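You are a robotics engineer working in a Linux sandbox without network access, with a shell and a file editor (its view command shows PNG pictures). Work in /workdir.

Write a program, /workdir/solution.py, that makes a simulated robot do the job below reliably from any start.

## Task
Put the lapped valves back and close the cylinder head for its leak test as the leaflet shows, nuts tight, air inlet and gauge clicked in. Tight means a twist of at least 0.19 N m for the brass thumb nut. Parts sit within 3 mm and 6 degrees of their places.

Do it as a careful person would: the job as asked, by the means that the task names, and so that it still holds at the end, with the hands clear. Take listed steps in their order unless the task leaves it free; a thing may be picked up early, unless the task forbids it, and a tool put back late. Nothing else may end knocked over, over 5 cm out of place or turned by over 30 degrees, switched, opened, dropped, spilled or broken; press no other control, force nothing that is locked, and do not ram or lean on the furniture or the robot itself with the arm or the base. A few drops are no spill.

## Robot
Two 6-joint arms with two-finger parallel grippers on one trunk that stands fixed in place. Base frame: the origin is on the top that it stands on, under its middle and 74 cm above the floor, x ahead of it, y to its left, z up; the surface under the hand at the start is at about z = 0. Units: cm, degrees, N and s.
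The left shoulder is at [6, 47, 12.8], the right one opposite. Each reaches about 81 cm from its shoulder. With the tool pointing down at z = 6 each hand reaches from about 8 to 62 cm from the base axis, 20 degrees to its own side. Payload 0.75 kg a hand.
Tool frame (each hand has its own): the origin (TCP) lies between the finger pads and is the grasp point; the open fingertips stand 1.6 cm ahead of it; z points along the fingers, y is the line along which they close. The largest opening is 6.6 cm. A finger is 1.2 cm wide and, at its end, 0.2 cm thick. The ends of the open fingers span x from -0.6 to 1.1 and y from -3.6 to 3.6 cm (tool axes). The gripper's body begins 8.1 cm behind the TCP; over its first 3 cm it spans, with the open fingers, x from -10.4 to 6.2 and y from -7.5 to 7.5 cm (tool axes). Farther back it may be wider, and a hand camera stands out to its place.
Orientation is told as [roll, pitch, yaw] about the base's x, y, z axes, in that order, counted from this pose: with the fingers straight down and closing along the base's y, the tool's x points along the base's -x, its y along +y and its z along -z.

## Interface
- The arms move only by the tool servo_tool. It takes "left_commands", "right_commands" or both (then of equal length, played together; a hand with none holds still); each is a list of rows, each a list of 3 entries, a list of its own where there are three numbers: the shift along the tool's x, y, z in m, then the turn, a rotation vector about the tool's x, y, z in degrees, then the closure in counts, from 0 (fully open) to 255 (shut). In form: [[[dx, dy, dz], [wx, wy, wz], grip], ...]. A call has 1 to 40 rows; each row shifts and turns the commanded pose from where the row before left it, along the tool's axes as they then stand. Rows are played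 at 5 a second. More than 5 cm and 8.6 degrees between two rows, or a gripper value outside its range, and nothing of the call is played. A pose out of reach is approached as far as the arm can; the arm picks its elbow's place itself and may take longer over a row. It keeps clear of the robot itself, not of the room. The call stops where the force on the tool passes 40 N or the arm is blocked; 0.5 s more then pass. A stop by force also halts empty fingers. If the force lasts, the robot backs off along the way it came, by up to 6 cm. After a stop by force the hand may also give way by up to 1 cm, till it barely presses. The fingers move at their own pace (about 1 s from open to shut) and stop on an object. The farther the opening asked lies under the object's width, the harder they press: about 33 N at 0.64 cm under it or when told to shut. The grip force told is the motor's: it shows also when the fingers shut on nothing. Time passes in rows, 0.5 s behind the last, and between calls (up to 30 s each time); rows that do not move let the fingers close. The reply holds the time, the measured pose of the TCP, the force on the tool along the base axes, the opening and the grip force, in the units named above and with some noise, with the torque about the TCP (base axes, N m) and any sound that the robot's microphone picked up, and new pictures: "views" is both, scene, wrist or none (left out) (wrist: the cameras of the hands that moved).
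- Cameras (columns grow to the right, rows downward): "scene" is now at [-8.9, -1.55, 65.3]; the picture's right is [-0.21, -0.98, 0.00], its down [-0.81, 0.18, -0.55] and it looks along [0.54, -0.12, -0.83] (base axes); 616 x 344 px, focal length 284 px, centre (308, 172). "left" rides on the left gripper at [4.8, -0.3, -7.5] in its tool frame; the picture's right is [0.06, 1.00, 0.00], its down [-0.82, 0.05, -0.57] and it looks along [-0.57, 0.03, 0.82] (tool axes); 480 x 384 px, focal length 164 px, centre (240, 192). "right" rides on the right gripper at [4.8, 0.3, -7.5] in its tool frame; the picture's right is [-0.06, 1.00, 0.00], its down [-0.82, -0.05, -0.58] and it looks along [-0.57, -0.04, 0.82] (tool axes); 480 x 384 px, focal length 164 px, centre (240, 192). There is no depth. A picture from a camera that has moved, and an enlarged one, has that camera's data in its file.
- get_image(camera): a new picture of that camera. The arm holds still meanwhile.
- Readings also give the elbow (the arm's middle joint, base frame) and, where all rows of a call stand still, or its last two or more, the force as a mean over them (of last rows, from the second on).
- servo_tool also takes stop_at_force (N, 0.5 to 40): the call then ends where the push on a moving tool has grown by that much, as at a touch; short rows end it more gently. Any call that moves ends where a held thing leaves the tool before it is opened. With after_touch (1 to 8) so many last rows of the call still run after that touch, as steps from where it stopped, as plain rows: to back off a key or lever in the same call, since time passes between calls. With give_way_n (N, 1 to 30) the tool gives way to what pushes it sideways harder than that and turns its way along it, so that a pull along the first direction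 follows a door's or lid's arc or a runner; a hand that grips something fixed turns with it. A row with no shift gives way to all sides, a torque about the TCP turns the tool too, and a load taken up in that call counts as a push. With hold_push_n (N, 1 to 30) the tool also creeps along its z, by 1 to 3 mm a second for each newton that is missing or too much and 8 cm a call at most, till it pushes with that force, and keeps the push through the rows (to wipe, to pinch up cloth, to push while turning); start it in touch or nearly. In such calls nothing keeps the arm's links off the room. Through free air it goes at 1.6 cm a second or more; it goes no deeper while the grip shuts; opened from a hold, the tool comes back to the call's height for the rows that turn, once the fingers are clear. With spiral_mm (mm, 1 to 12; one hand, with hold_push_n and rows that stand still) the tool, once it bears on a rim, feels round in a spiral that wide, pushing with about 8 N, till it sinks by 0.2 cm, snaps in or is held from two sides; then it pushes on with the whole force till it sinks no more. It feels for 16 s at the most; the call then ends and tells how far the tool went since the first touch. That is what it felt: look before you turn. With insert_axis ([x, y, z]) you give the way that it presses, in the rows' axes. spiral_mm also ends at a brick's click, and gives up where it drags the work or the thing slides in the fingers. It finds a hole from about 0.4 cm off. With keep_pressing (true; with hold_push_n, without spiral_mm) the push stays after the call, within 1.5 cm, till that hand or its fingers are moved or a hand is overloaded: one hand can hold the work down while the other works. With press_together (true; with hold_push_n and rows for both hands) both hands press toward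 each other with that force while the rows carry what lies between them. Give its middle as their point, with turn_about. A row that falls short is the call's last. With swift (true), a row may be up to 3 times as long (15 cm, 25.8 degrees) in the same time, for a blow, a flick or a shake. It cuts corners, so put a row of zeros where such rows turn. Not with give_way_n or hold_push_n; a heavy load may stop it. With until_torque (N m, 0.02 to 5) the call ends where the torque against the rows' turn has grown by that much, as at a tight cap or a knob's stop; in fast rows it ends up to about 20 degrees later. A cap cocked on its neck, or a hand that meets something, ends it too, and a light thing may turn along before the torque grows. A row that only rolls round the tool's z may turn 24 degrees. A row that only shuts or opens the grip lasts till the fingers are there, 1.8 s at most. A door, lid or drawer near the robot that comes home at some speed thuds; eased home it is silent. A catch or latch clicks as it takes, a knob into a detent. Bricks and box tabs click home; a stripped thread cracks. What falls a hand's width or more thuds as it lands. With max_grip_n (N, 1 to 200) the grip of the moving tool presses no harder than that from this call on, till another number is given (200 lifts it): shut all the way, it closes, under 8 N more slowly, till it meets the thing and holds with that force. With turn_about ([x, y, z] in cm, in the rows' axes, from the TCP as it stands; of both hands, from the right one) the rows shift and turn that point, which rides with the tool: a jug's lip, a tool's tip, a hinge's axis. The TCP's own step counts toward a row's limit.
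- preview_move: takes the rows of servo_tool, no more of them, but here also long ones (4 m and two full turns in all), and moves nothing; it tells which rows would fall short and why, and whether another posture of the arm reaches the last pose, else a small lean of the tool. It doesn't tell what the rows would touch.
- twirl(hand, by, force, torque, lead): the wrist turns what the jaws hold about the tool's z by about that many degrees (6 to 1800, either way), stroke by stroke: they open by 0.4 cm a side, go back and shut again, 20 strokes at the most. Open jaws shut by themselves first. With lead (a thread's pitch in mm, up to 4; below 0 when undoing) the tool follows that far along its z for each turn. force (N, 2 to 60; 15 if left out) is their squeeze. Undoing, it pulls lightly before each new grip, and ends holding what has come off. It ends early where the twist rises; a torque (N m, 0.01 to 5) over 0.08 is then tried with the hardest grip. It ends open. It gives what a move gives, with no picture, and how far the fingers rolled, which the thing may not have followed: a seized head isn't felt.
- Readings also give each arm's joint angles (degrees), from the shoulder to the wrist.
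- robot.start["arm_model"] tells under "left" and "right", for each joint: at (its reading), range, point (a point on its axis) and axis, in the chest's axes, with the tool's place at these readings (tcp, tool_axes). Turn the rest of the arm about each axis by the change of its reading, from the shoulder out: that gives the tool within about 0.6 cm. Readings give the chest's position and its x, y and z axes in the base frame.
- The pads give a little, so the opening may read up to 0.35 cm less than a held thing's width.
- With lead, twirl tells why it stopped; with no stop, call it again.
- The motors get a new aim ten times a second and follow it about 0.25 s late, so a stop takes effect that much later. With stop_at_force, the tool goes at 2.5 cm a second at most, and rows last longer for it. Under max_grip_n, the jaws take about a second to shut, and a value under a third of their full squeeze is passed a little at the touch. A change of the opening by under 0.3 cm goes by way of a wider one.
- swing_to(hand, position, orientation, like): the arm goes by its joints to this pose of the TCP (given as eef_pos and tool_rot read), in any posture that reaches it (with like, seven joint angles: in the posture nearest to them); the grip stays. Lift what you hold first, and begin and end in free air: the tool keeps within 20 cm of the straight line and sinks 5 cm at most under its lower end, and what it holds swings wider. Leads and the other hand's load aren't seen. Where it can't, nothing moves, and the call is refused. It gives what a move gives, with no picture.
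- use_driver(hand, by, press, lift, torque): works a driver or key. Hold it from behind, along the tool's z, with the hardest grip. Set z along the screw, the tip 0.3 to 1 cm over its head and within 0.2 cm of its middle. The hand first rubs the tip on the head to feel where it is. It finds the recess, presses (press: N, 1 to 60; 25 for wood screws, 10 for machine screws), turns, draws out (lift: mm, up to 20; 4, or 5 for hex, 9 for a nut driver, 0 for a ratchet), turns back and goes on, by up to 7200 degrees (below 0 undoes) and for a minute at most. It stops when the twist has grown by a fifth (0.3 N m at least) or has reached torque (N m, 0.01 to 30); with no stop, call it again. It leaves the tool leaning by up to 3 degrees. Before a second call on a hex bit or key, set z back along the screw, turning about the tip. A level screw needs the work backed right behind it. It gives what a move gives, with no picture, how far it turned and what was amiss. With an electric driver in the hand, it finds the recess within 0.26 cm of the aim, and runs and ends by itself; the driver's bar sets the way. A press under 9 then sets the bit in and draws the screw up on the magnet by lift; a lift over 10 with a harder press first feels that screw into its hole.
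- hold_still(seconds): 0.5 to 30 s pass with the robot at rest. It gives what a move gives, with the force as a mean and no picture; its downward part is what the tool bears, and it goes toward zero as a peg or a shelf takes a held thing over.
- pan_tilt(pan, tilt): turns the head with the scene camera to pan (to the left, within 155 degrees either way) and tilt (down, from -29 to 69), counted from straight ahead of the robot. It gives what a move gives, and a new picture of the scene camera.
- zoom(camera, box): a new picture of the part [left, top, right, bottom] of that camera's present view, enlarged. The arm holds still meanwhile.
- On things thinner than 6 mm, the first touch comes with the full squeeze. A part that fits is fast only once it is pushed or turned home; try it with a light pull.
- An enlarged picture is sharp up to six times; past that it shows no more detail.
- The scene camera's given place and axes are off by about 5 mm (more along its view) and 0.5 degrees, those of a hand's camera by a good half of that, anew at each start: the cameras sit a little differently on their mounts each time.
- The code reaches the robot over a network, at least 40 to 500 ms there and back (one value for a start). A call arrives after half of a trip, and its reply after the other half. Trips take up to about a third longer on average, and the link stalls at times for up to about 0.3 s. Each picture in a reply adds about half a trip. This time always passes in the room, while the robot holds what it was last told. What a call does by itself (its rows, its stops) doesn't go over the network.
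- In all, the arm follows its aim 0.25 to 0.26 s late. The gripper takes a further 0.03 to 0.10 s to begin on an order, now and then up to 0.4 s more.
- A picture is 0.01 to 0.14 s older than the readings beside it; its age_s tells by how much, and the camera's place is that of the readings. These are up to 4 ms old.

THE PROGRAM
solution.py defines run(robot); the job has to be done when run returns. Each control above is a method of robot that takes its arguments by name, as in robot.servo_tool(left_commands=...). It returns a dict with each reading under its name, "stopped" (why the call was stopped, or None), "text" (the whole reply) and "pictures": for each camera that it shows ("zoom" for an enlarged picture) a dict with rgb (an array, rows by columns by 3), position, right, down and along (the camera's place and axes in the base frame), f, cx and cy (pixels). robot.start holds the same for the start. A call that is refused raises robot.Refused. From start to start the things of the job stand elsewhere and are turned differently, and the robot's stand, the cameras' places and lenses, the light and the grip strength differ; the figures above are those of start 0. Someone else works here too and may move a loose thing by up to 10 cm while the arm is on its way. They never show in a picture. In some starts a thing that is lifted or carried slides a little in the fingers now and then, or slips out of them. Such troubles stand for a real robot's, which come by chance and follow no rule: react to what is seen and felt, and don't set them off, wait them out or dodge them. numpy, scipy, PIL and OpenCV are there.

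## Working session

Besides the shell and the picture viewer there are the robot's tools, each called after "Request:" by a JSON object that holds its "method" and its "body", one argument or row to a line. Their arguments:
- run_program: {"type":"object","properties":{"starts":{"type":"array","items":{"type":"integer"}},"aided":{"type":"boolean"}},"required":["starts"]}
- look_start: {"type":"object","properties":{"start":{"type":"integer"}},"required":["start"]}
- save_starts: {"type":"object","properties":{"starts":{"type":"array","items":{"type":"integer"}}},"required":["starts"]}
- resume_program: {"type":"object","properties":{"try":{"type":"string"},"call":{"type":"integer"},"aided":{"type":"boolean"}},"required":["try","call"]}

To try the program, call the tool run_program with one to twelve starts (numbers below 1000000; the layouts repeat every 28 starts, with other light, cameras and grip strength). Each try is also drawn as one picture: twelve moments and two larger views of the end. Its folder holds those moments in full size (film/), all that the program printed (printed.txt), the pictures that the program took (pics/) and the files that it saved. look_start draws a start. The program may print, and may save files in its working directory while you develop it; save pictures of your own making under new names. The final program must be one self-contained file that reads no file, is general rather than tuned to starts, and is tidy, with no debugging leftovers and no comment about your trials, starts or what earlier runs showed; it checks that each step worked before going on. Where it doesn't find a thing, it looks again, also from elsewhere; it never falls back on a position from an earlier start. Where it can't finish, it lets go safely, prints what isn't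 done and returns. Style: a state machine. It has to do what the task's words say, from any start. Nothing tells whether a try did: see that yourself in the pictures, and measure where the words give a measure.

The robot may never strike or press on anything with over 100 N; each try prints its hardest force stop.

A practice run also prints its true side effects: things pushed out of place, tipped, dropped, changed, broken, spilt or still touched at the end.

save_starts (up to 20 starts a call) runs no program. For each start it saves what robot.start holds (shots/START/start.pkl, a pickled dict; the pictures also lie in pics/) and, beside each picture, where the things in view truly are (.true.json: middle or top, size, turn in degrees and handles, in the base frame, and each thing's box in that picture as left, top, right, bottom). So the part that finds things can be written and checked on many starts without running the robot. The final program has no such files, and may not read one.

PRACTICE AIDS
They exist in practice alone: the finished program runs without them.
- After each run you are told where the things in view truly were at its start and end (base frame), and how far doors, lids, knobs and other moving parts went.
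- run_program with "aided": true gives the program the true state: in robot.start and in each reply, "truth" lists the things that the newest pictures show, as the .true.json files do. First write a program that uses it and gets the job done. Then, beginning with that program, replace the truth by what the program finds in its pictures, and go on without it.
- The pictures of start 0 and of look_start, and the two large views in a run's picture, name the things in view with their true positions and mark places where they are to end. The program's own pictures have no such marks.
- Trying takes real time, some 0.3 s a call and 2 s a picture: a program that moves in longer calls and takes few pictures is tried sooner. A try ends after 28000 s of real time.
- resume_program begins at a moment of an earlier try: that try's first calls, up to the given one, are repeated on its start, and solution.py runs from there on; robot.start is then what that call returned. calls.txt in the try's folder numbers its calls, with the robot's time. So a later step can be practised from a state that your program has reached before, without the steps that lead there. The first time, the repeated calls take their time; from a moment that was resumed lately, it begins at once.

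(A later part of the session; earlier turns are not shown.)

```bash
cd /workdir; cat src/60_sight.py src/65_survey.py src/45_gripper.py; cat dev/dbg.py dev/recl.py dev/q6.py dev/b.sh dev/ed.py
```

```text
# --------------------------------------------------------------------------------------------
# Looking with the hands' cameras, and calibrating the arms by it
# --------------------------------------------------------------------------------------------


def zoom_box(lens, camera, points, most=6.0):
    """The part of a camera's picture that takes in these points."""
    size = np.array(lens["rgb"].shape[1::-1], float)
    local = apply(inverse(camera), points)
    pixels = np.clip(lens["f"] * local[:, :2] / np.maximum(local[:, 2:], 0.5) + [lens["cx"], lens["cy"]], 0, size)
    span = size * np.clip((np.ptp(pixels, axis=0) / size).max(), 1 / most, 1)
    corner = np.clip((pixels.min(0) + pixels.max(0) - span) / 2, 0, size - span)
    return np.r_[corner, np.minimum(corner + span, size)].tolist()


def surround(points, margin):
    return np.vstack([points + margin * step for step in np.vstack([np.eye(3), -np.eye(3)])])


def snapshot(hand, points, most=5.0):
    """A picture of these points by the hand's camera, with the fingers left out."""
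    box_ = zoom_box(hand.robot.start["pictures"][hand.side], hand.tool @ hand.mount(), points, most)
    picture = hand.robot.zoom(camera=hand.side, box=box_)["pictures"]["zoom"]
    hand.q = hand.picture_joints(picture)
    view = View(picture, hand.tool @ hand.mount())
    for side, corners in itertools.product((1, -1), FINGER_SHADOWS):
        finger = (corners + EY * max(hand.gap, 0) / 2) * [1, side, 1]
        view.hide(apply(hand.tool, finger), 0.03 * view.scale_at(hand.tool[:3, 3]) + 2)
    return view


def locate(shape, guesses, views, stiffness, radius, count=3):
    """The best fit of a shape within radius cm of one of the guesses, and the share of its edges found."""
    view, starts = views[-1], []
    for guess in guesses:
        pixels = radius * view.scale_at(guess[:3, 3])
        slack = int(np.clip(pixels / 14, 1, 4))
        starts += [(score, start, guess) for score, start in sweep(shape, guess, view, pixels + 2, slack, count)]
    best = guesses[0], 0.0
    for _, start, guess in sorted(starts, key=lambda entry: -entry[0])[:count + 1]:
        reaches = (2 * slack + 2, 1.5 * slack + 2, 3, 3, 2.5, 2)
        best = max(best, fit(shape, start, views, stiffness, reaches, guess), key=lambda result: result[1])
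    return best


def certainty(shape, placed, view, floor):
    """Weights for the six directions of a nudge, by how well the view pins the shape down."""
    offsets, weights, slopes = edge_terms(shape, placed, view, 2)
    weights = weights / (1 + (offsets / 0.8) ** 2) ** 2
    doubt = 1.5 ** 2 * np.linalg.inv(slopes.T @ (weights[:, None] * slopes) + 0.01 * np.eye(6))
    return np.linalg.cholesky(np.linalg.inv(doubt + np.diag(np.repeat(floor, 3)) ** 2)).T


def camera_postures(hand, target, distance, aim, leans, roll_step):
    """Joint angles in reach, with the line of sight, from which the camera has a target in direction aim (tool axes)."""
    outward = heading(target - SHOULDERS[hand.side])
    for lean, roll in itertools.product(leans, range(0, 360, roll_step)):
        for way in range(0, 360 if lean else 1, 45):
            rotation = turn(level(outward + way) * lean) @ turn(EZ * (outward + roll)) @ TOOL_DOWN
            sight = rotation @ unit(aim)
            q = hand.joints_for(pose(target - distance * sight - rotation @ hand.mount()[:3, 3], rotation))
            if sight[2] < -0.66 and joint_margin(q) > 8 and abs(q[3]) < 70 and abs(q[5]) < 140:
                yield q, sight


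def deck_colours(view, head, shape):
    """Colours of the bare deck, which is grey and so gives a camera's colour cast."""
    points = np.array(BARE_DECK, float)
    pixels = view.project(apply(head, points))
    return list(view.lookup(view.rgb, pixels)[view.shows(pixels) & ~shape.blocks(points, apply(inverse(head), view.eye))])


class Calibration:
    """Finds a hand's errors from its camera's views of its own fingers and of the head."""

    SPREAD = np.r_[[1.5, 1.0, 1.0, 2, 2, 2.5], [0.4] * 4, [0.3] * 6, [1.0, 0.5, 0.5]]
    MIDDLE = np.array([0.0, 1.8, 0.5])

    def __init__(self, hand, bench):
        self.hand, self.bench = hand, bench
        self.of_fingers, self.of_head, self.greys = [], [], []

    def viewpoints(self, count):
        """Joint angles, as unlike as may be, from which the camera sees the deck."""
        hand, obstacles, found = self.hand, self.bench.obstacles(margin=UNCALIBRATED), []
        for distance in (17, 22, 28, 35, 42):
            if len(found) < 60:
                found += [q for q, _ in camera_postures(hand, apply(self.bench.head, self.MIDDLE), distance,
                                                        [-0.3, 0, 1], (0, 20, 40, 60), 30)]
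        weights, picked = np.array([2, 2, 2, 1.2, 1.5, 0.4]), []
        while found and len(picked) < count:
            apart = [min(np.linalg.norm((q - p) * weights) for p in picked) if picked else -np.abs(q[3:6:2]).sum()
                     for q in found]
            q = found.pop(int(np.argmax(apart)))
            if obstacles.arm_clearance(hand, q, FULL_GAP) > 1.3:
                picked.append(q)
        return picked[:1] + sorted(picked[1:], key=lambda q: q[5])

    def see_fingers(self):
        hand, marks = self.hand, finger_marks(self.hand.gap)
        view = snapshot(hand, surround(apply(hand.tool, marks.piece[0]), 0.9))
        view.hidden[3:-3, 3:-3] = 0
        tool, share = locate(marks, [hand.tool], [view], leeway(0.3, 0.4), 0.9)
        if share > 0.45:
            self.of_fingers.append((inverse(view.camera) @ tool, certainty(marks, tool, view, (0.03, 0.5))))
            self.solve()

    def see_head(self):
        hand, head, shape = self.hand, self.bench.head, self.bench.assembly()
        doubt = (4.5, 2.0, 1.2, 0.8)[min(len(self.of_head), 3)]
        view = snapshot(hand, surround(apply(head, DECK.piece[0]), min(doubt, 3.5)))
        guesses = [nudged(head, [0, 0, 0, 0, 0, yaw]) for yaw in ((0, -4, 4) if doubt > 1.5 else (0,))]
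        seen, share = locate(shape, guesses, [view], leeway(doubt, 4), doubt)
        seen, share = fit(shape, seen, [view], leeway(1, 4), (6, 4, 3, 2, 2))
        if share > 0.4:
            self.of_head.append((hand.q, inverse(view.camera) @ seen, certainty(shape, seen, view, (0.025, 0.06))))
            self.greys += deck_colours(view, seen, shape)
            self.solve()

    def misfit(self, errors):
        hand = self.hand
        mount = hand.mount(errors)
        terms = [weights @ difference(mount @ seen, pose()) for seen, weights in self.of_fingers]
        terms += [weights @ difference(hand.tool_at(q, errors) @ mount @ seen, self.bench.head)
                  for q, seen, weights in self.of_head]
        return np.concatenate([np.arcsinh(term / 4) * 4 for term in terms] + [errors / self.SPREAD])

    def solve(self):
        self.hand.errors = least_squares(self.misfit, self.hand.errors, max_nfev=12).x

    def run(self):
        """Returns whether enough was seen."""
        self.hand.grip = 0
        for k, q in enumerate(self.viewpoints(8)):
            self.hand.follow(route(self.hand, q, self.bench.obstacles(margin=UNCALIBRATED)))
            if k % 2 == 0 and len(self.of_fingers) < 3:
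                self.see_fingers()
            self.see_head()
        if len(self.of_head) < 4 or not self.of_fingers or not self.greys:
            return False
        self.hand.white = np.median(self.greys, 0)
        return True
# --------------------------------------------------------------------------------------------
# Overviews: enlarged pictures joined into one that looks straight down
# --------------------------------------------------------------------------------------------

MARGIN, DENSITY = 90, 14
STRAIGHT_DOWN = np.array([-EY, -EX, -EZ]).T


def lens_matrix(f, centre):
    return np.array([[f, 0, centre[0]], [0, f, centre[1]], [0, 0, 1]])


def tiles(lens, camera, area, height, density):
    """Boxes of a camera's picture that cover an area (x0, x1, y0, y1) with density pixels a cm."""
    size = np.array(lens["rgb"].shape[1::-1], float)
    x, y = np.meshgrid(np.linspace(*area[:2], 40), np.linspace(*area[2:], 40))
    local = apply(inverse(camera), np.c_[x.ravel(), y.ravel(), np.full(x.size, height)])
    local = local[local[:, 2] > 1]
    pixels = lens["f"] * local[:, :2] / local[:, 2:] + [lens["cx"], lens["cy"]]
    inside = ((pixels > 0) & (pixels < size)).all(1)
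    pixels, depths, boxes = pixels[inside], local[inside, 2], []
    top, bottom = (pixels[:, 1].min(), pixels[:, 1].max()) if len(pixels) else (0, 0)
    while top < bottom - 2:
        depth = depths[np.abs(pixels[:, 1] - top) < size[1] / 4].mean()
        span = size / np.clip(density * depth / lens["f"], 1, 6)
        top = min(top, size[1] - span[1])
        columns = pixels[np.abs(pixels[:, 1] - top - span[1] / 2) < span[1] / 2 + 2, 0]
        count = max(int(np.ceil(np.ptp(columns) / (0.98 * span[0]) - 0.15)), 1)
        middles = (columns.min() + columns.max()) / 2 + (np.arange(count) - (count - 1) / 2) * 0.98 * span[0]
        for left in np.clip(middles - span[0] / 2, 0, size[0] - span[0]):
            boxes.append([left, top, min(left + span[0], size[0]), min(top + span[1], size[1])])
        top += 0.97 * span[1] if top + span[1] < size[1] else size[1]
    return boxes


def mosaic(views, area, height, density=DENSITY):
    """One view, straight down from where these were taken, of an area at this height."""
    eye, size = views[0].eye, (int(density * (area[3] - area[2])), int(density * (area[1] - area[0])))
    whole = {"f": density * (eye[2] - height), "cx": density * (area[3] - eye[1]), "cy": density * (area[1] - eye[0])}
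    to_rays = STRAIGHT_DOWN @ np.linalg.inv(lens_matrix(whole["f"], (whole["cx"] - 0.5, whole["cy"] - 0.5)))
    total, weight = np.zeros((size[1], size[0], 3), np.float32), np.zeros((size[1], size[0]), np.float32)
    for view in views:
        warp = lens_matrix(view.f, view.centre) @ view.camera[:3, :3].T @ to_rays
        rgb, share = (cv2.warpPerspective(image, warp, size, flags=cv2.INTER_LINEAR | cv2.WARP_INVERSE_MAP)
                      for image in (view.rgb, 1 - view.hidden.astype(np.float32)))
        share = (share > 0.99).astype(np.float32)
        total += rgb * share[..., None]
        weight += share
    whole["rgb"] = np.rint(total / np.maximum(weight, 1)[..., None]).astype(np.uint8)
    return View(whole, pose(eye, STRAIGHT_DOWN), cv2.dilate((weight == 0).astype(np.uint8), np.ones((7, 7))))


def matches(view, edges, tint, kind, posture, headings):
    """Slide a thing in one posture over a mosaic, patch by patch; the best places as (score, pose).

    edges and tint are maps of half the mosaic's size.
    """
    edges, tint = padded(edges, MARGIN), padded(tint, MARGIN)
    middle = apply(posture, kind.middle)
    drop = view.eye[2] - middle[2]
    rise = apply(posture, kind.shape.edges(apply(inverse(posture), middle + [-20, 0, 40]))[0])[:, 2].std()
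    span = int(np.clip(0.11 * view.f / max(rise, 0.1), 24, 240))
    size, found = np.array(edges.shape[:0:-1]) - 2 * MARGIN, []
    counts = np.ceil(size / span).astype(int)
    half = np.ceil(size / counts / 2).astype(int)
    for cell in itertools.product(*map(range, counts)):
        centre = (2 * np.array(cell) + 1) * half
        (x0, y0), (x1, y1) = centre - half + MARGIN, centre + half + MARGIN
        if (tint[y0:y1, x0:x1] > 0.5).sum() < 4:
            continue
        spot = view.on_plane(2 * centre, middle[2])
        best, which = np.zeros(2 * half[::-1], np.float32), np.zeros(2 * half[::-1], int)
        poses = [flat(*spot[:2], 0, angle) @ shifted(posture, -middle * [1, 1, 0]) for angle in headings]
        for k, placed in enumerate(poses):
            points, tangents, _ = kind.shape.edges(apply(inverse(placed), view.eye))
            keep = np.linspace(0, len(points) - 1, min(len(points), 64)).astype(int)
            pixels = view.project(apply(placed, points[keep]))
            along = view.project(apply(placed, points[keep] + 0.01 * tangents[keep])) - pixels
            bins = np.rint(np.arctan2(along[:, 0], -along[:, 1]) * View.BINS / np.pi).astype(int) % View.BINS
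            score = slid([edges[b] for b in bins], pixels, half)
            score *= 0.2 + slid(itertools.repeat(tint), view.project(apply(placed, kind.inside)), half)
            which[score > best] = k
            np.maximum(best, score, out=best)
        peaks = (best == cv2.dilate(best, np.ones((9, 9)))) & (best > 0.12)
        for y, x in zip(*np.nonzero(peaks)):
            shift = STRAIGHT_DOWN[:, :2] @ ([x, y] - half) * 2 * drop / view.f
            found.append((float(best[y, x]), shifted(poses[which[y, x]], shift)))
    return found


def slid(maps, pixels, half):
    """The mean of the maps at these pixels, for every shift up to half."""
    total = np.zeros(2 * half[::-1], np.float32)
    for layer, (x, y) in zip(maps, np.rint(pixels / 2).astype(int) + MARGIN - half):
        piece = layer[max(y, 0):y + 2 * half[1], max(x, 0):x + 2 * half[0]]
        if piece.shape == total.shape:
            total += piece
    return total / len(pixels)
# --------------------------------------------------------------------------------------------
# The gripper, in the tool frame
# --------------------------------------------------------------------------------------------

PAD_MIDDLE, FINGER_END = 0.3, 1.6
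FINGER_SECTIONS = [(1.6, -0.15, 0.87, 0.25), (-3.6, -1.4, 2.35, 2.35), (-5.3, -2.0, 3.7, 2.8), (-8.0, -2.0, 2.6, 2.9)]
HAND_BLOCKS = [((-2.7, 2.7), (-7.7, 7.7), (-11.5, -8.0)), ((2.7, 6.2), (-1.3, 1.3), (-10.0, -7.2)),
               ((-10.4, -2.7), (-2.3, 2.3), (-14.5, -9.0)), ((-3.5, 3.5), (-3.5, 3.5), (-23.0, -11.5))]
FINGER_SHADOWS = [[(-0.15, 0, 1.6), (0.87, 0, 1.6), (0.87, 0.2, 1.6), (2.2, 0, -3.6), (2.2, 2.35, -3.6), (-1.4, 0, -3.6)],
                  [(3.25, 0.6, -5.3), (3.25, 4.5, -5.3), (2.2, 0, -3.6), (-1.4, 0, -3.6), (-2, 0, -8), (-2, 6, -8)]]


def finger_corners(gap, side):
    """The four corners of each section of one finger."""
    return np.array([[[x, side * (gap / 2 + y), z] for x, y in ((x0, 0), (x1, 0), (x1, thick), (x0, thick))]
                     for z, x0, x1, thick in FINGER_SECTIONS])


def finger_skin():
    """Points on the skin of one shut finger, set closer toward its end."""
    corners, points = finger_corners(0, 1), []
    for z in np.r_[np.arange(1.6, -1.7, -0.4), np.arange(-2.3, -8, -0.8)]:
        loop = np.array([np.interp(-z, -corners[:, 0, 2], column) for column in corners.reshape(-1, 12).T])
        loop = loop.reshape(4, 3)
        points += [loop + t * (np.roll(loop, 1, 0) - loop) for t in (0, 1 / 3, 2 / 3)]
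    return np.vstack(points)


def block_points(spans, pitch=1.6):
    axes = [np.linspace(low, high, int((high - low) / pitch) + 2) for low, high in spans]
    points = np.stack(np.meshgrid(*axes), -1).reshape(-1, 3)
    return points[(np.isclose(points, points.min(0)) | np.isclose(points, points.max(0))).any(1)]


FINGER_SKIN = finger_skin()
HAND_POINTS = np.vstack([block_points(spans) for spans in HAND_BLOCKS])


def finger_points(gap):
    finger = FINGER_SKIN + EY * gap / 2
    return np.vstack([finger, finger * [1, -1, 1]])


def finger_marks(gap):
    """The edges of the pads that a hand's own camera sees."""
    lines = [((-0.12, 1.58), (0.84, 1.58)), ((-0.12, 1.58), (-0.65, -1.4)), ((0.84, 1.58), (1.2, 0.1)),
             ((0.43, -0.56), (0.25, -1.6)), ((0.43, -0.56), (0.71, -1.6))]
    return Lines([stroke([a[0], side * gap / 2, a[1]], [b[0], side * gap / 2, b[1]], pitch=0.08, trim=0.08)
                  for a, b in lines for side in (1, -1)])


# ======== development wrapper ========
import pickle, time, traceback, builtins
np.set_printoptions(precision=2,suppress=True,linewidth=200)
G=dict(job=None,n=0,views=[],t0=time.time(),calls=0,rec=[],pics=[],truth=[],state='')
LOG=None
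def print(*a,loud=False):
    global LOG
    LOG=LOG or open('log.txt','w')
    builtins.print(*a,file=LOG,flush=True)
    if loud or str(a[0]).startswith(('Not done','All parts')): builtins.print(*a)
def F(v): return '['+' '.join('%.2f'%x for x in np.ravel(v))+']'
def show(tag,view,items,scale=1):
    m=(255*(view.rgb/255.)**0.8).astype(np.uint8)
    m[view.hidden>0]=(m[view.hidden>0]*0.8+np.array([0,0,30])).astype(np.uint8)
    cols=[(0,255,0),(255,0,255),(0,255,255),(255,255,0),(255,0,0)]
    for k,(shape,T) in enumerate(items):
        for u in outline(shape,T,view)[1]:
            cv2.circle(m,tuple(int(v) for v in np.rint(u*16)),10,cols[k%5],-1,cv2.LINE_AA,4)
    cv2.imwrite('d%03d_%s.jpg'%(G['n'],tag),m[...,::-1],[cv2.IMWRITE_JPEG_QUALITY,85]); G['n']+=1
    return 'd%d'%(G['n']-1)
def ser(x):
    if isinstance(x,Thing): return ('T',x.kind.name,x.pose.copy(),x.merit,x.near)
    if isinstance(x,Kind): return ('K',x.name)
    if isinstance(x,Bench): return ('B',{k:ser(v) for k,v in vars(x).items() if k!='spots'})
    if isinstance(x,Hand): return ('H',x.side,x.q.copy(),x.errors.copy(),x.gap,x.white)
    if isinstance(x,Hold): return ('O',dict(vars(x)))
    if isinstance(x,View): return ('V',cv2.imencode('.png',x.rgb)[1],cv2.imencode('.png',x.hidden)[1],x.f,x.centre,x.camera)
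    if isinstance(x,list): return [ser(v) for v in x]
    if isinstance(x,tuple): return ('U',[ser(v) for v in x])
    return x.copy() if isinstance(x,np.ndarray) else x
def wrap_fn(name,after,before=None,record=True):
    old=globals()[name]
    def new(*a,**k):
        b=before(*a,**k) if before else None
        if record: args=ser(list(a)); first=len(G['pics']); n=G['n']
        r=old(*a,**k); after(r,b,*a,**k)
        if record: G['rec'].append(dict(fn=name,n=n,args=args,pics=G['pics'][first:],truth=G['truth'],state=G['state']))
        return r
    globals()[name]=new
def true_off(kind,middle):
    key=kind.name.split()[-1]
    c=[np.array(x['centre']) for x in G['truth'] if key==x['name'].split()[-1] and 'centre' in x]
    return ' true'+F(min((p-middle for p in c),key=np.linalg.norm)) if c else ''
wrap_fn('snapshot',lambda r,b,*a,**k:G['views'].append(r) or G['views'].__delitem__(slice(0,-3)),record=False)
def _a(r,b,hand,bench,thing):
    v,s=r
    if s is None: print('   look: NOT FOUND',thing.kind.name,F(thing.middle),true_off(thing.kind,thing.middle),show('look',v,[(thing.kind.shape,thing.pose)]))
    else: print('   look',s.kind.name,'d',F(s.middle-thing.middle),'z %.2f tilt %.0f merit %.2f'%(s.middle[2],s.tilt,s.merit),show('look',v,[(s.kind.shape,s.pose)]))
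wrap_fn('see_part',_a)
def _a(r,b,hand,bench,thing,v1):
    v=G['views'][-1]
    print('   look2',r,F(thing.middle-b),'%.2f'%fit(thing.kind.shape,thing.pose,[v],leeway(.01,.01),(2,))[1],true_off(thing.kind,thing.middle),show('look2',v,[(thing.kind.shape,thing.pose)]))
wrap_fn('see_part_again',_a,lambda h,b,t,v:t.middle.copy())
def _a(r,b,hand,load,hold):
    v=G['views'][-1]
    print('   held',F(apply(load.pose,hold.centre)-apply(b,hold.centre)),F(turn_of(load.pose@inverse(b))),'%.2f gap %.2f'%(r,hand.gap),true_off(load.kind,apply(hand.tool,load.middle)),show('held',v,[(load.kind.shape,hand.tool@load.pose)]))
wrap_fn('see_load',_a,lambda h,l,o:l.pose.copy())
def _a(r,b,hand,bench,screen):
    v,H=r; shape=Group([bench.assembly()],[(screen.kind.shape,inverse(bench.head)@screen.pose)]); G['site']=r
    if G['state']=='verify': return
    print('   site',F(difference(bench.head,H)),'%.2f n%d'%(fit(shape,H,[v],leeway(.01,.01),(2,))[1],len(outline(shape,H,v)[0])),show('site',v,[(shape,H)]))
wrap_fn('see_head',_a)
def _a(r,b,hand,bench,kind,place,*rest):
    v,H=G['site']
    print('   fitted',F(difference(place,r[0])),'%.2f'%r[1],true_off(kind,apply(H@r[0],kind.middle)),show('fitted',v,[(Group([kind.shape],[(bench.assembly(),inverse(r[0]))]),H@r[0])]))
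wrap_fn('see_fitted',_a)
def _a(r,b,bench,view,white,near):
    new=[t for t in bench.loose if t not in b]
    print('   seen',' | '.join('%s %s t%.0f %.2f'%(t.kind.name,F(t.middle),t.tilt,t.merit) for t in new),'leaf %.1f'%bench.leaflets[1].min(),show('seen',view,[(t.kind.shape,t.pose) for t in new+bench.boards]))
wrap_fn('take_in',_a,lambda bench,*a:list(bench.loose))
def wrap_method(cls,name,after):
    old=getattr(cls,name)
    def new(self,*a,**k):
        try: return old(self,*a,**k)
        finally: after(self,*a,**k)
    setattr(cls,name,new)
def where(tag):
    j=G['job']; h=j.hand; s='   %s'%tag
    if j.load is not None and j.target is not None:
        now=h.tool@j.load.pose; s+=' %s tilt %.1f'%(F(apply(inverse(j.target),now[:3,3]) if j.target[2,2]>0.9 else now[:3,3]-j.target[:3,3]),angle_between(now[:3,2],j.target[:3,2]))
    print(s,'F',F(h.force),h.heard[-12:] if G['state']=='click' else '')
wrap_method(Hand,'trim',lambda s,*a:where('trim'))
wrap_method(Hand,'sink',lambda s,*a:where('sunk'))
wrap_method(Job,'lower_to',lambda s,h,*a:where('down %.1f'%h))
def _l(s,target,*a,**k):
    e=difference(s.tool,target)
    if np.linalg.norm(e[:3])>0.35 or np.linalg.norm(e[3:])>2: print('   line off',F(e),'lag',F(s.lag[:,0]),F(s.lag[:,1]))
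wrap_method(Hand,'line',_l)
def _r(s,angle,gap,**k):
    if angle>0: print('   roll %d q5 %.1f tip %s tw %.2f gap %.2f %.0fN'%(angle,s.q[5],F(apply(s.tool,[0,0,1.6])-G['job'].target[:3,3]),s.twist,s.gap,s.reply[s.side+'_grip_force']),F(s.force),'STOP' if s.reply['stopped'] else '')
wrap_method(Hand,'roll',_r)
def _c(s):
    m=s.misfit(s.hand.errors)
    print('   cal',s.hand.side,len(s.of_fingers),len(s.of_head),'rms %.2f'%np.sqrt(np.mean(m**2)),F(s.hand.errors),s.hand.white)
wrap_method(Calibration,'run',_c)
def state_wrap(name):
    old=getattr(Job,name)
    def new(self):
        G['job']=self; G['state']=name
        t=max(h.reply['clock'] for h in self.hands)
        print('%s t=%.0f c=%d real=%.0f'%(name.upper(),t,G['calls'],time.time()-G['t0']))
        if name=='grasp':
            h=self.hand; p=self.plan; print('   at',F(apply(inverse(h.tool),apply(p.thing.pose,p.hold.centre))-apply(inverse(p.hold.tool),p.hold.centre)),F(h.force))
        if name=='choose': G['rec'].append(dict(fn='choose',n=G['n'],call=G['calls'],args=ser([self.bench,self.hands]),todo=[s.name for s in self.todo],pics=[],truth=G['truth']))
        try: r=old(self)
        except Interrupted: print('   text:',[l for l in self.hand.reply['text'].split('\n') if not l.startswith(('left_','right_','chest','head','clock'))],F(self.hand.tool[:3,3]),F(self.hand.q),F(self.hand.force)); raise
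        except Exception: print(traceback.format_exc(),loud=True); raise
        if name=='choose' and self.plan is not None and r in (State.APPROACH,State.CALIBRATE):
            p=self.plan; print('   plan %s %s -> %s %s lean %.0f z%.1f depth %.2f cost %.1f'%(p.thing.kind.name,F(p.thing.middle),p.seat.name,p.hand.side,p.hold.lean,p.hold.centre[2],p.hold.style[2],p.cost))
        if name=='grasp' and self.load is None: print('   GAP WRONG')
        if t>G.get('limit',1500): print('Not done: dev time limit at',name,len(self.todo),'left'); return State.END
        return r
    setattr(Job,name,new)
for _s in State:
    if _s is not State.END: state_wrap(_s.name.lower())
class Counted:
    def __init__(s,r): s.r=r; s.start=r.start; s.Refused=r.Refused
    def __getattr__(s,n):
        def f(**k):
            G['calls']+=1; r=getattr(s.r,n)(**k)
            if r.get('truth'): G['truth']=r['truth']['things'] if isinstance(r['truth'],dict) else r['truth']
            if n=='zoom' and k['camera']!='scene':
                p=dict(r['pictures']['zoom']); p['rgb']=cv2.imencode('.png',p['rgb'])[1]; G['pics'].append(p)
            if n=='hold_still' and G['state']=='tighten': print('      still %.2f'%r['right_torque'][2])
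            if 'heard' in r.get('text','') and G['state']!='click': print('   HEARD',r['text'].partition('heard')[2].split('\n')[0])
            return r
        return f
def run(robot):
    cv2.setNumThreads(1)
    try: Job(Counted(robot)).run()
    finally: pickle.dump(G['rec'],open('rec.pkl','wb'))
# loader for rec.pkl of runs >= 030
from lib import *
import pickle
KN={k.name:k for k in PARTS+BOARDS+[DECKS,CASTINGS]}
def load_rec(run):
    f=open(glob.glob('/workdir/runs/%s*/rec.pkl'%run)[0],'rb')
    try: return pickle.load(f)
    except Exception:
        f.seek(0); u=pickle._Unpickler(f)
        try: u.load()
        except Exception: pass
        return [x for s in u.metastack+[u.stack] for x in s if isinstance(x,dict) and 'fn' in x]
START=pickle.load(open('/workdir/shots/0/start.pkl','rb'))
class Replay:
    start=START
    def __init__(s,pics): s.pics=list(pics)
    def zoom(s,**k):
        p=dict(s.pics.pop(0)); p['rgb']=cv2.imdecode(p['rgb'],-1); return {'pictures':{'zoom':p}}
def des(x,pics=()):
    if isinstance(x,list): return [des(v,pics) for v in x]
    if not isinstance(x,tuple): return x
    t=x[0]
    if t=='T': return Thing(KN[x[1]],x[2].copy(),x[3],x[4])
    if t=='K': return KN[x[1]]
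    if t=='B':
        b=Bench(); vars(b).update({k:des(v) for k,v in x[1].items()}); return b
    if t=='H':
        h=Hand(Replay(pics),x[1]); h.q,h.errors,h.white=x[2].copy(),x[3].copy(),x[5]; h.reply=dict(START); h.reply[x[1]+'_finger_gap']=x[4]; return h
    if t=='O':
        o=Hold.__new__(Hold); vars(o).update(x[1]); return o
    if t=='V':
        return View(dict(rgb=cv2.imdecode(x[1],-1),f=x[3],cx=x[4][0]+.5,cy=x[4][1]+.5),x[5],cv2.imdecode(x[2],-1))
    if t=='U': return tuple(des(v) for v in x[1])
def args_of(r): return des(r['args'],r['pics'])
def runs(*pre): return sorted(os.path.basename(os.path.dirname(f)) for p in pre for f in glob.glob('/workdir/runs/%s*/rec.pkl'%p))
import os
# detect() on all labelled cases -> /tmp/det.pkl
from q2 import *
from q3 import label,draw_small
def work(case):
    cv2.setNumThreads(1); t0=time.process_time()
    b,view,white,tr,near=get(case); off=off_of(b); b.mistakes=[]
    if not near: b.boards=[]; b.boards=detect(view,white,BOARDS,b,0.4)
    found=detect(view,white,PARTS,b,0.2); rows=[]
    for t in found:
        l,i=label(t,tr,off)
        rows.append(dict(case=case,near=near,kind=t.kind.name,tilt=t.tilt,pose=t.pose,merit=t.merit,label=l,true=i,like=likeness(view,white,t),con=contrast(view,t),vis=view.shows(view.project(apply(t.pose,t.kind.inside))).mean(),crop=draw_small(view,t)))
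    miss=[]
    for i,x in enumerate(tr):
        k=KINDS.get(x['name'])
        if k in PARTS and x['centre'][2]<5 and not any(r['label']==1 and r['true']==i for r in rows):
            c=np.array(x['centre'])+off; pts=c+np.array([[0,0,0],[1,0,0],[-1,0,0],[0,1,0],[0,-1,0]])*k.radius*0.7
            if shown(view,b,pts).all(): miss.append((case,near,x,crop(view.rgb,view.project(c),100)))
    return rows,miss,(near,time.process_time()-t0,len(b.boards))
if __name__=='__main__':
    C=[c for c,_ in pickle.load(open('/tmp/sight.pkl','rb'))]
    out=list(Pool(2).imap(work,C,3))
    pickle.dump(([r for o in out for r in o[0]],[r for o in out for r in o[1]]),open('/tmp/det.pkl','wb'))
    for n in (True,False): print(n,np.mean([o[2][1:] for o in out if o[2][0]==n],0))
#!/bin/bash
# build solution.py: b.sh (clean) or b.sh d [extra files] (with the development wrapper)
cd /workdir
python3 - "$@" <<'P'
import sys,glob
parts=[open(f).read().rstrip('\n') for f in sorted(glob.glob('src/*.py'))]
s='\n\n\n'.join(parts)+'\n'
if len(sys.argv)>1: s+=open('dev/dbg.py').read()+''.join(open(f).read() for f in sys.argv[2:])
open('solution.py','w').write(s)
P
python3 -m py_compile solution.py && python3 -c "import solution" && (python3 -m pyflakes solution.py 2>/dev/null; true)
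def sub(f,a,b,n=1):
    import glob
    f=glob.glob('/workdir/src/%s*.py'%f)[0] if f.isdigit() else f
    s=open(f).read(); assert s.count(a)>=1,(f,a); open(f,'w').write(s.replace(a,b) if n==0 else s.replace(a,b,n))
def between(f,a,b,new):
    import glob
    f=glob.glob('/workdir/src/%s*.py'%f)[0] if f.isdigit() else f
    s=open(f).read(); i=s.index(a); j=s.index(b,i+1) if b else len(s); open(f,'w').write(s[:i]+new+s[j:])
```

```bash
cd /workdir; cat dev/q2.py dev/q3.py dev/q4.py dev/q5.py dev/lib.py | head -190; ls /tmp/*.pkl | head -50; (cd dev; nohup python3 q6.py > /tmp/q6.log 2>&1 &)
```

```text
# labelled sightings -> /tmp/sight.pkl
from q1 import *
from multiprocessing import Pool
import n1,p4
def cases():
    out=[('S',s,0) for s in range(28,56)]
    for run in runs('030','031'):
        R=load_rec(run); k=0
        for i,r in enumerate(R):
            if r['fn']=='take_in':
                n=sum(KINDS.get(x['name']) in PARTS and x['centre'][2]<5 for x in r['truth'])
                k+=1
                if k<=16 and (n or k%2): out.append(('R',run,i))
    return out
CACHE={}
def get(case):
    if case[0]=='S':
        b,view,white,things=p4.view_of(case[1]); b.boards=[Thing(KN[n],p,m) for n,p,m in things if KN[n] in BOARDS]
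        return b,view,white,n1.alltruth(case[1]),False
    if case[1] not in CACHE: CACHE.clear(); CACHE[case[1]]=load_rec(case[1])
    r=CACHE[case[1]][case[2]]; b,view,white,near=args_of(r)
    return b,view,white,(r['truth'] if near else n1.alltruth(28+int(case[1].split('start')[1])%28)),near
def off_of(b): return np.r_[b.head[:2,3]-[28.3,round((b.head[1,3]+15.2)/5)*5-15.2],0]
def work(case):
    cv2.setNumThreads(1)
    b,view,white,tr,near=get(case)
    return case,[(k.name,t.pose,t.merit) for k in PARTS for t in sightings(view,white,k,b)]
if __name__=='__main__':
    C=cases(); print(len(C),flush=True)
    pickle.dump(list(Pool(2).imap(work,C,3)),open('/tmp/sight.pkl','wb'))
# features + labels of the sightings -> /tmp/feat.pkl
from q2 import *
def contrast(view,thing):
    pts=apply(thing.pose,thing.kind.inside); px=view.project(pts); best=[]
    cor=thing.corners
    for a in heading(thing.pose[:3,2] if thing.tilt%180>20 and thing.tilt<160 else thing.pose[:3,0] if not thing.kind.round else EX)+np.arange(0,360,45):
        w=level(a); ext=np.ptp(view.on_plane(view.project(cor),thing.middle[2])@w)+0.3
        p2=view.project(pts+w*ext); ok=view.shows(px)&view.shows(p2)
        if ok.sum()>8: best.append(np.linalg.norm(view.lookup(view.lab,px[ok])-view.lookup(view.lab,p2[ok]),axis=1).mean())
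    return min(best,default=0)
def label(t,tr,off):
    grp=lambda k:LARGE if k in VALVES else k
    lab,on=0,None
    for i,x in enumerate(tr):
        k=KINDS.get(x['name'])
        if k not in PARTS: continue
        d=np.linalg.norm((t.middle-off-x['centre'])[:2])
        if grp(k) is grp(t.kind) and d<1.3 and abs(t.tilt-x['tilt'])<20: return 1,i
        if d<k.radius+0.3*t.kind.radius: lab,on=-1,i
    return lab,on
def work(a):
    cv2.setNumThreads(1)
    case,S=a; b,view,white,tr,near=get(case); off=off_of(b); rows=[]
    for n,p,m in S:
        t=Thing(KN[n],p,m); l,i=label(t,tr,off); lk=likeness(view,white,t)
        eye=apply(t.into,view.eye); cols=[]
        for points,normals,tint in t.kind.patches:
            px=view.project(apply(t.pose,points)); sh=view.shows(px)&(normals is None or (unit(eye-points)*normals).sum(1)>0.3)
            cols.append(view.lookup(tint_map(view,white,tint),px[sh]).mean() if sh.sum()>2 else np.nan)
        px=view.project(t.middle)
        rows.append(dict(case=case,near=near,kind=n,tilt=t.tilt,pose=p,merit=m,share=m/max(lk,1e-3),like=lk,cols=cols,con=contrast(view,t),label=l,true=i,vis=view.shows(view.project(apply(t.pose,t.kind.inside))).mean(),crop=crop(draw_small(view,t),(50,50),100)))
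    miss=[]
    for i,x in enumerate(tr):
        k=KINDS.get(x['name'])
        if k in PARTS and x['centre'][2]<5 and not any(r['label']==1 and r['true']==i for r in rows):
            c=np.array(x['centre'])+off; pts=c+np.array([[0,0,0],[1,0,0],[-1,0,0],[0,1,0],[0,-1,0]])*k.radius*0.7
            if shown(view,b,pts).all(): miss.append((case,near,x,crop(view.rgb,view.project(c),100)))
    return rows,miss
def draw_small(view,t):
    c=view.project(t.middle); m=crop(view.rgb,c,100).copy()
    for u in outline(t.kind.shape,t.pose,view)[1][::3]:
        x,y=np.rint(u-c+49.5).astype(int)
        if 0<=x<100 and 0<=y<100: m[y,x]=(0,255,0)
    return m
if __name__=='__main__':
    out=list(Pool(2).imap(work,pickle.load(open('/tmp/sight.pkl','rb')),3))
    pickle.dump(([r for o in out for r in o[0]],[r for o in out for r in o[1]]),open('/tmp/feat.pkl','wb'))
from lib import *
rows,miss=pickle.load(open('/tmp/feat.pkl','rb'))
import collections
grp=lambda r:(r['kind'].split()[-1],'up' if r['tilt']<20 else 'flip' if r['tilt']>160 else 'lie',r['near'])
best={}
for r in rows:
    if r['label']==1:
        k=r['case'],r['true']
        if k not in best or r['merit']>best[k]['merit']: best[k]=r
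P=list(best.values()); N=[r for r in rows if r['label']==0]
q=lambda a,ps:' '.join('%.2f'%x for x in np.nanpercentile(a,ps)) if len(a) else '-'
if __name__=='__main__':
  for g in sorted(set(map(grp,P))):
    p=[r for r in P if grp(r)==g and r['vis']>0.8]; n=[r for r in N if grp(r)==g and r['merit']>0.28]
    print('%-22s n=%3d share %s col %s con %s | false %3d share %s con %s'%(g,len(p),q([r['share'] for r in p],[0,10,50]),q([np.nanmin(r['cols']) for r in p],[0,10,50]),q([r['con'] for r in p],[0,10,50]),len(n),q([r['share'] for r in n],[50,100]),q([r['con'] for r in n],[50,90,100])))
  print(collections.Counter((x['name'],x['tilt']>20,near) for c,near,x,_ in miss))
  mont([cv2.resize(m[3],None,fx=1.3,fy=1.3) for m in miss][:60],10,'/workdir/v/a.png',1,['%s %s'%(str(m[0][1])[-3:],m[2]['name'].split()[-1]) for m in miss][:60])
from q4 import *
f=lambda r:r['merit']*min(1,r['con']/15)
N.sort(key=lambda r:-f(r)); P=[r for r in P if r['vis']>0.8]; P.sort(key=f)
seen=set(); top=[]
for r in N:
    k=(r['case'][1],r['kind'].split()[-1],tuple(np.round(r['pose'][:2,3]/4)))
    if k not in seen: seen.add(k); top.append(r)
L=top[:40]+P[:20]
mont([cv2.resize(r['crop'],None,fx=1.3,fy=1.3) for r in L],10,'/workdir/v/a.png',1,['%s%s %.2f c%.0f'%(r['kind'].split()[-1][:3],'n' if r['near'] else 's',f(r),r['con']) for r in L])
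import glob,sys
sys.path.insert(0,'/workdir/dev')
from logv import *
from truth import truth
import json,time
np.set_printoptions(precision=2,suppress=True,linewidth=170)
for _f in sorted(glob.glob('/workdir/src/*.py')): exec(compile(open(_f).read(),_f,'exec'))
def draw(view,items,scale=1,gamma=0.8):
    m=(255*(view.rgb/255.)**gamma).astype(np.uint8)
    m[view.hidden>0]=(m[view.hidden>0]*0.7+np.array([0,0,50])).astype(np.uint8)
    m=cv2.resize(m,None,fx=scale,fy=scale,interpolation=cv2.INTER_CUBIC)
    cols=[(0,255,0),(255,0,255),(0,255,255),(255,255,0),(255,0,0)]
    for k,(shape,T) in enumerate(items):
        for u in outline(shape,T,view)[1]:
            cv2.circle(m,tuple(int(v) for v in np.rint(((u+.5)*scale-.5)*16)),12,cols[k%5],-1,cv2.LINE_AA,4)
    return m
def crop(m,c,w,h=None):
    h=h or w
    return cv2.getRectSubPix(m,(int(w),int(h)),(float(c[0]),float(c[1])))
def bundle(make,params,obs,free,reaches=(4,3,2,2),prior=None,verbose=True):
    """make(params)->shape; obs: list of [views, pose, spread, expected]; refines params in `free` and poses"""
    params=dict(params); p0=dict(params)
    for reach in reaches:
        shape=make(params); n=len(free)
        H=np.diag([1/(prior or {}).get(k,0.2)**2 for k in free]); b=H@np.array([p0[k]-params[k] for k in free])
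        alts=[make({**params,k:params[k]+1e-3}) for k in free]; sh=[]
        for o in obs:
            views,T,spread,exp=o
            T,share=fit(shape,T,views,spread,(reach,reach),exp); o[1]=T; sh.append(share)
            A=np.zeros((n+6,n+6)); g=np.zeros(n+6)
            for v in views:
                pts,pix,nor,sg=outline(shape,T,v)
                if len(pts)==0: continue
                off,w,J=edge_terms(shape,T,v,reach)
                eye=apply(inverse(T),v.eye)
                cols=[]
                for a in alts:
                    ap=a.edges(eye)[0]; D=((ap[None]-pts[:,None])**2).sum(-1); idx=D.argmin(1)
                    cols.append(((v.project(apply(T,ap[idx]))-pix)*nor).sum(1)/1e-3*(D.min(1)<(4e-3)**2))
                Jp=np.stack(cols,1)
                w=w/(1+(off/(0.4*reach))**2)**2; JJ=np.hstack([Jp,J])
                A+=JJ.T@(w[:,None]*JJ); g+=JJ.T@(w*off)
            K=spread; A[n:,n:]+=K; g[n:]+=K@difference(T,exp)
            Ci=np.linalg.inv(A[n:,n:]); H+=A[:n,:n]-A[:n,n:]@Ci@A[n:,:n]; b+=g[:n]-A[:n,n:]@Ci@g[n:]
        d=np.linalg.solve(H,b)
        for k,x in zip(free,d): params[k]+=x
        if verbose: print('reach',reach,'share %.3f'%np.mean(sh),'max step %.3f'%np.abs(d).max())
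    return params,dict(zip(free,np.sqrt(np.diag(np.linalg.inv(H)))))

class _R: pass
def hand_for(run,side='right',errors=None):
    r=_R(); r.start=load(run)[0]; H=Hand(r,side)
    if errors is not None: H.errors[:]=errors
    return H
E0=np.r_[-0.87,-0.34,-0.37,1.71,-1.59,-3.55,-0.07,0.48,-0.36,0.1,0.07,0.16,0.23,-0.22,0.3,0.16,-1.0,0,0]
def wview(H,p): return View(p,H.tool_at(H.picture_joints(p))@H.mount())
def along(p,axis): return pose(p,turn_between(EZ,axis))
/tmp/bench28.pkl
/tmp/bench29.pkl
/tmp/bench30.pkl
/tmp/bench31.pkl
/tmp/bench32.pkl
/tmp/bench33.pkl
/tmp/bench34.pkl
/tmp/bench35.pkl
/tmp/bench36.pkl
/tmp/bench37.pkl
/tmp/bench38.pkl
/tmp/bench39.pkl
/tmp/bench40.pkl
/tmp/bench41.pkl
/tmp/bench42.pkl
/tmp/bench43.pkl
/tmp/bench44.pkl
/tmp/bench45.pkl
/tmp/bench46.pkl
/tmp/bench47.pkl
/tmp/bench48.pkl
/tmp/bench49.pkl
/tmp/bench50.pkl
/tmp/bench51.pkl
/tmp/bench52.pkl
/tmp/bench53.pkl
/tmp/bench54.pkl
/tmp/bench55.pkl
/tmp/d.pkl
/tmp/feat.pkl
/tmp/sight.pkl
```

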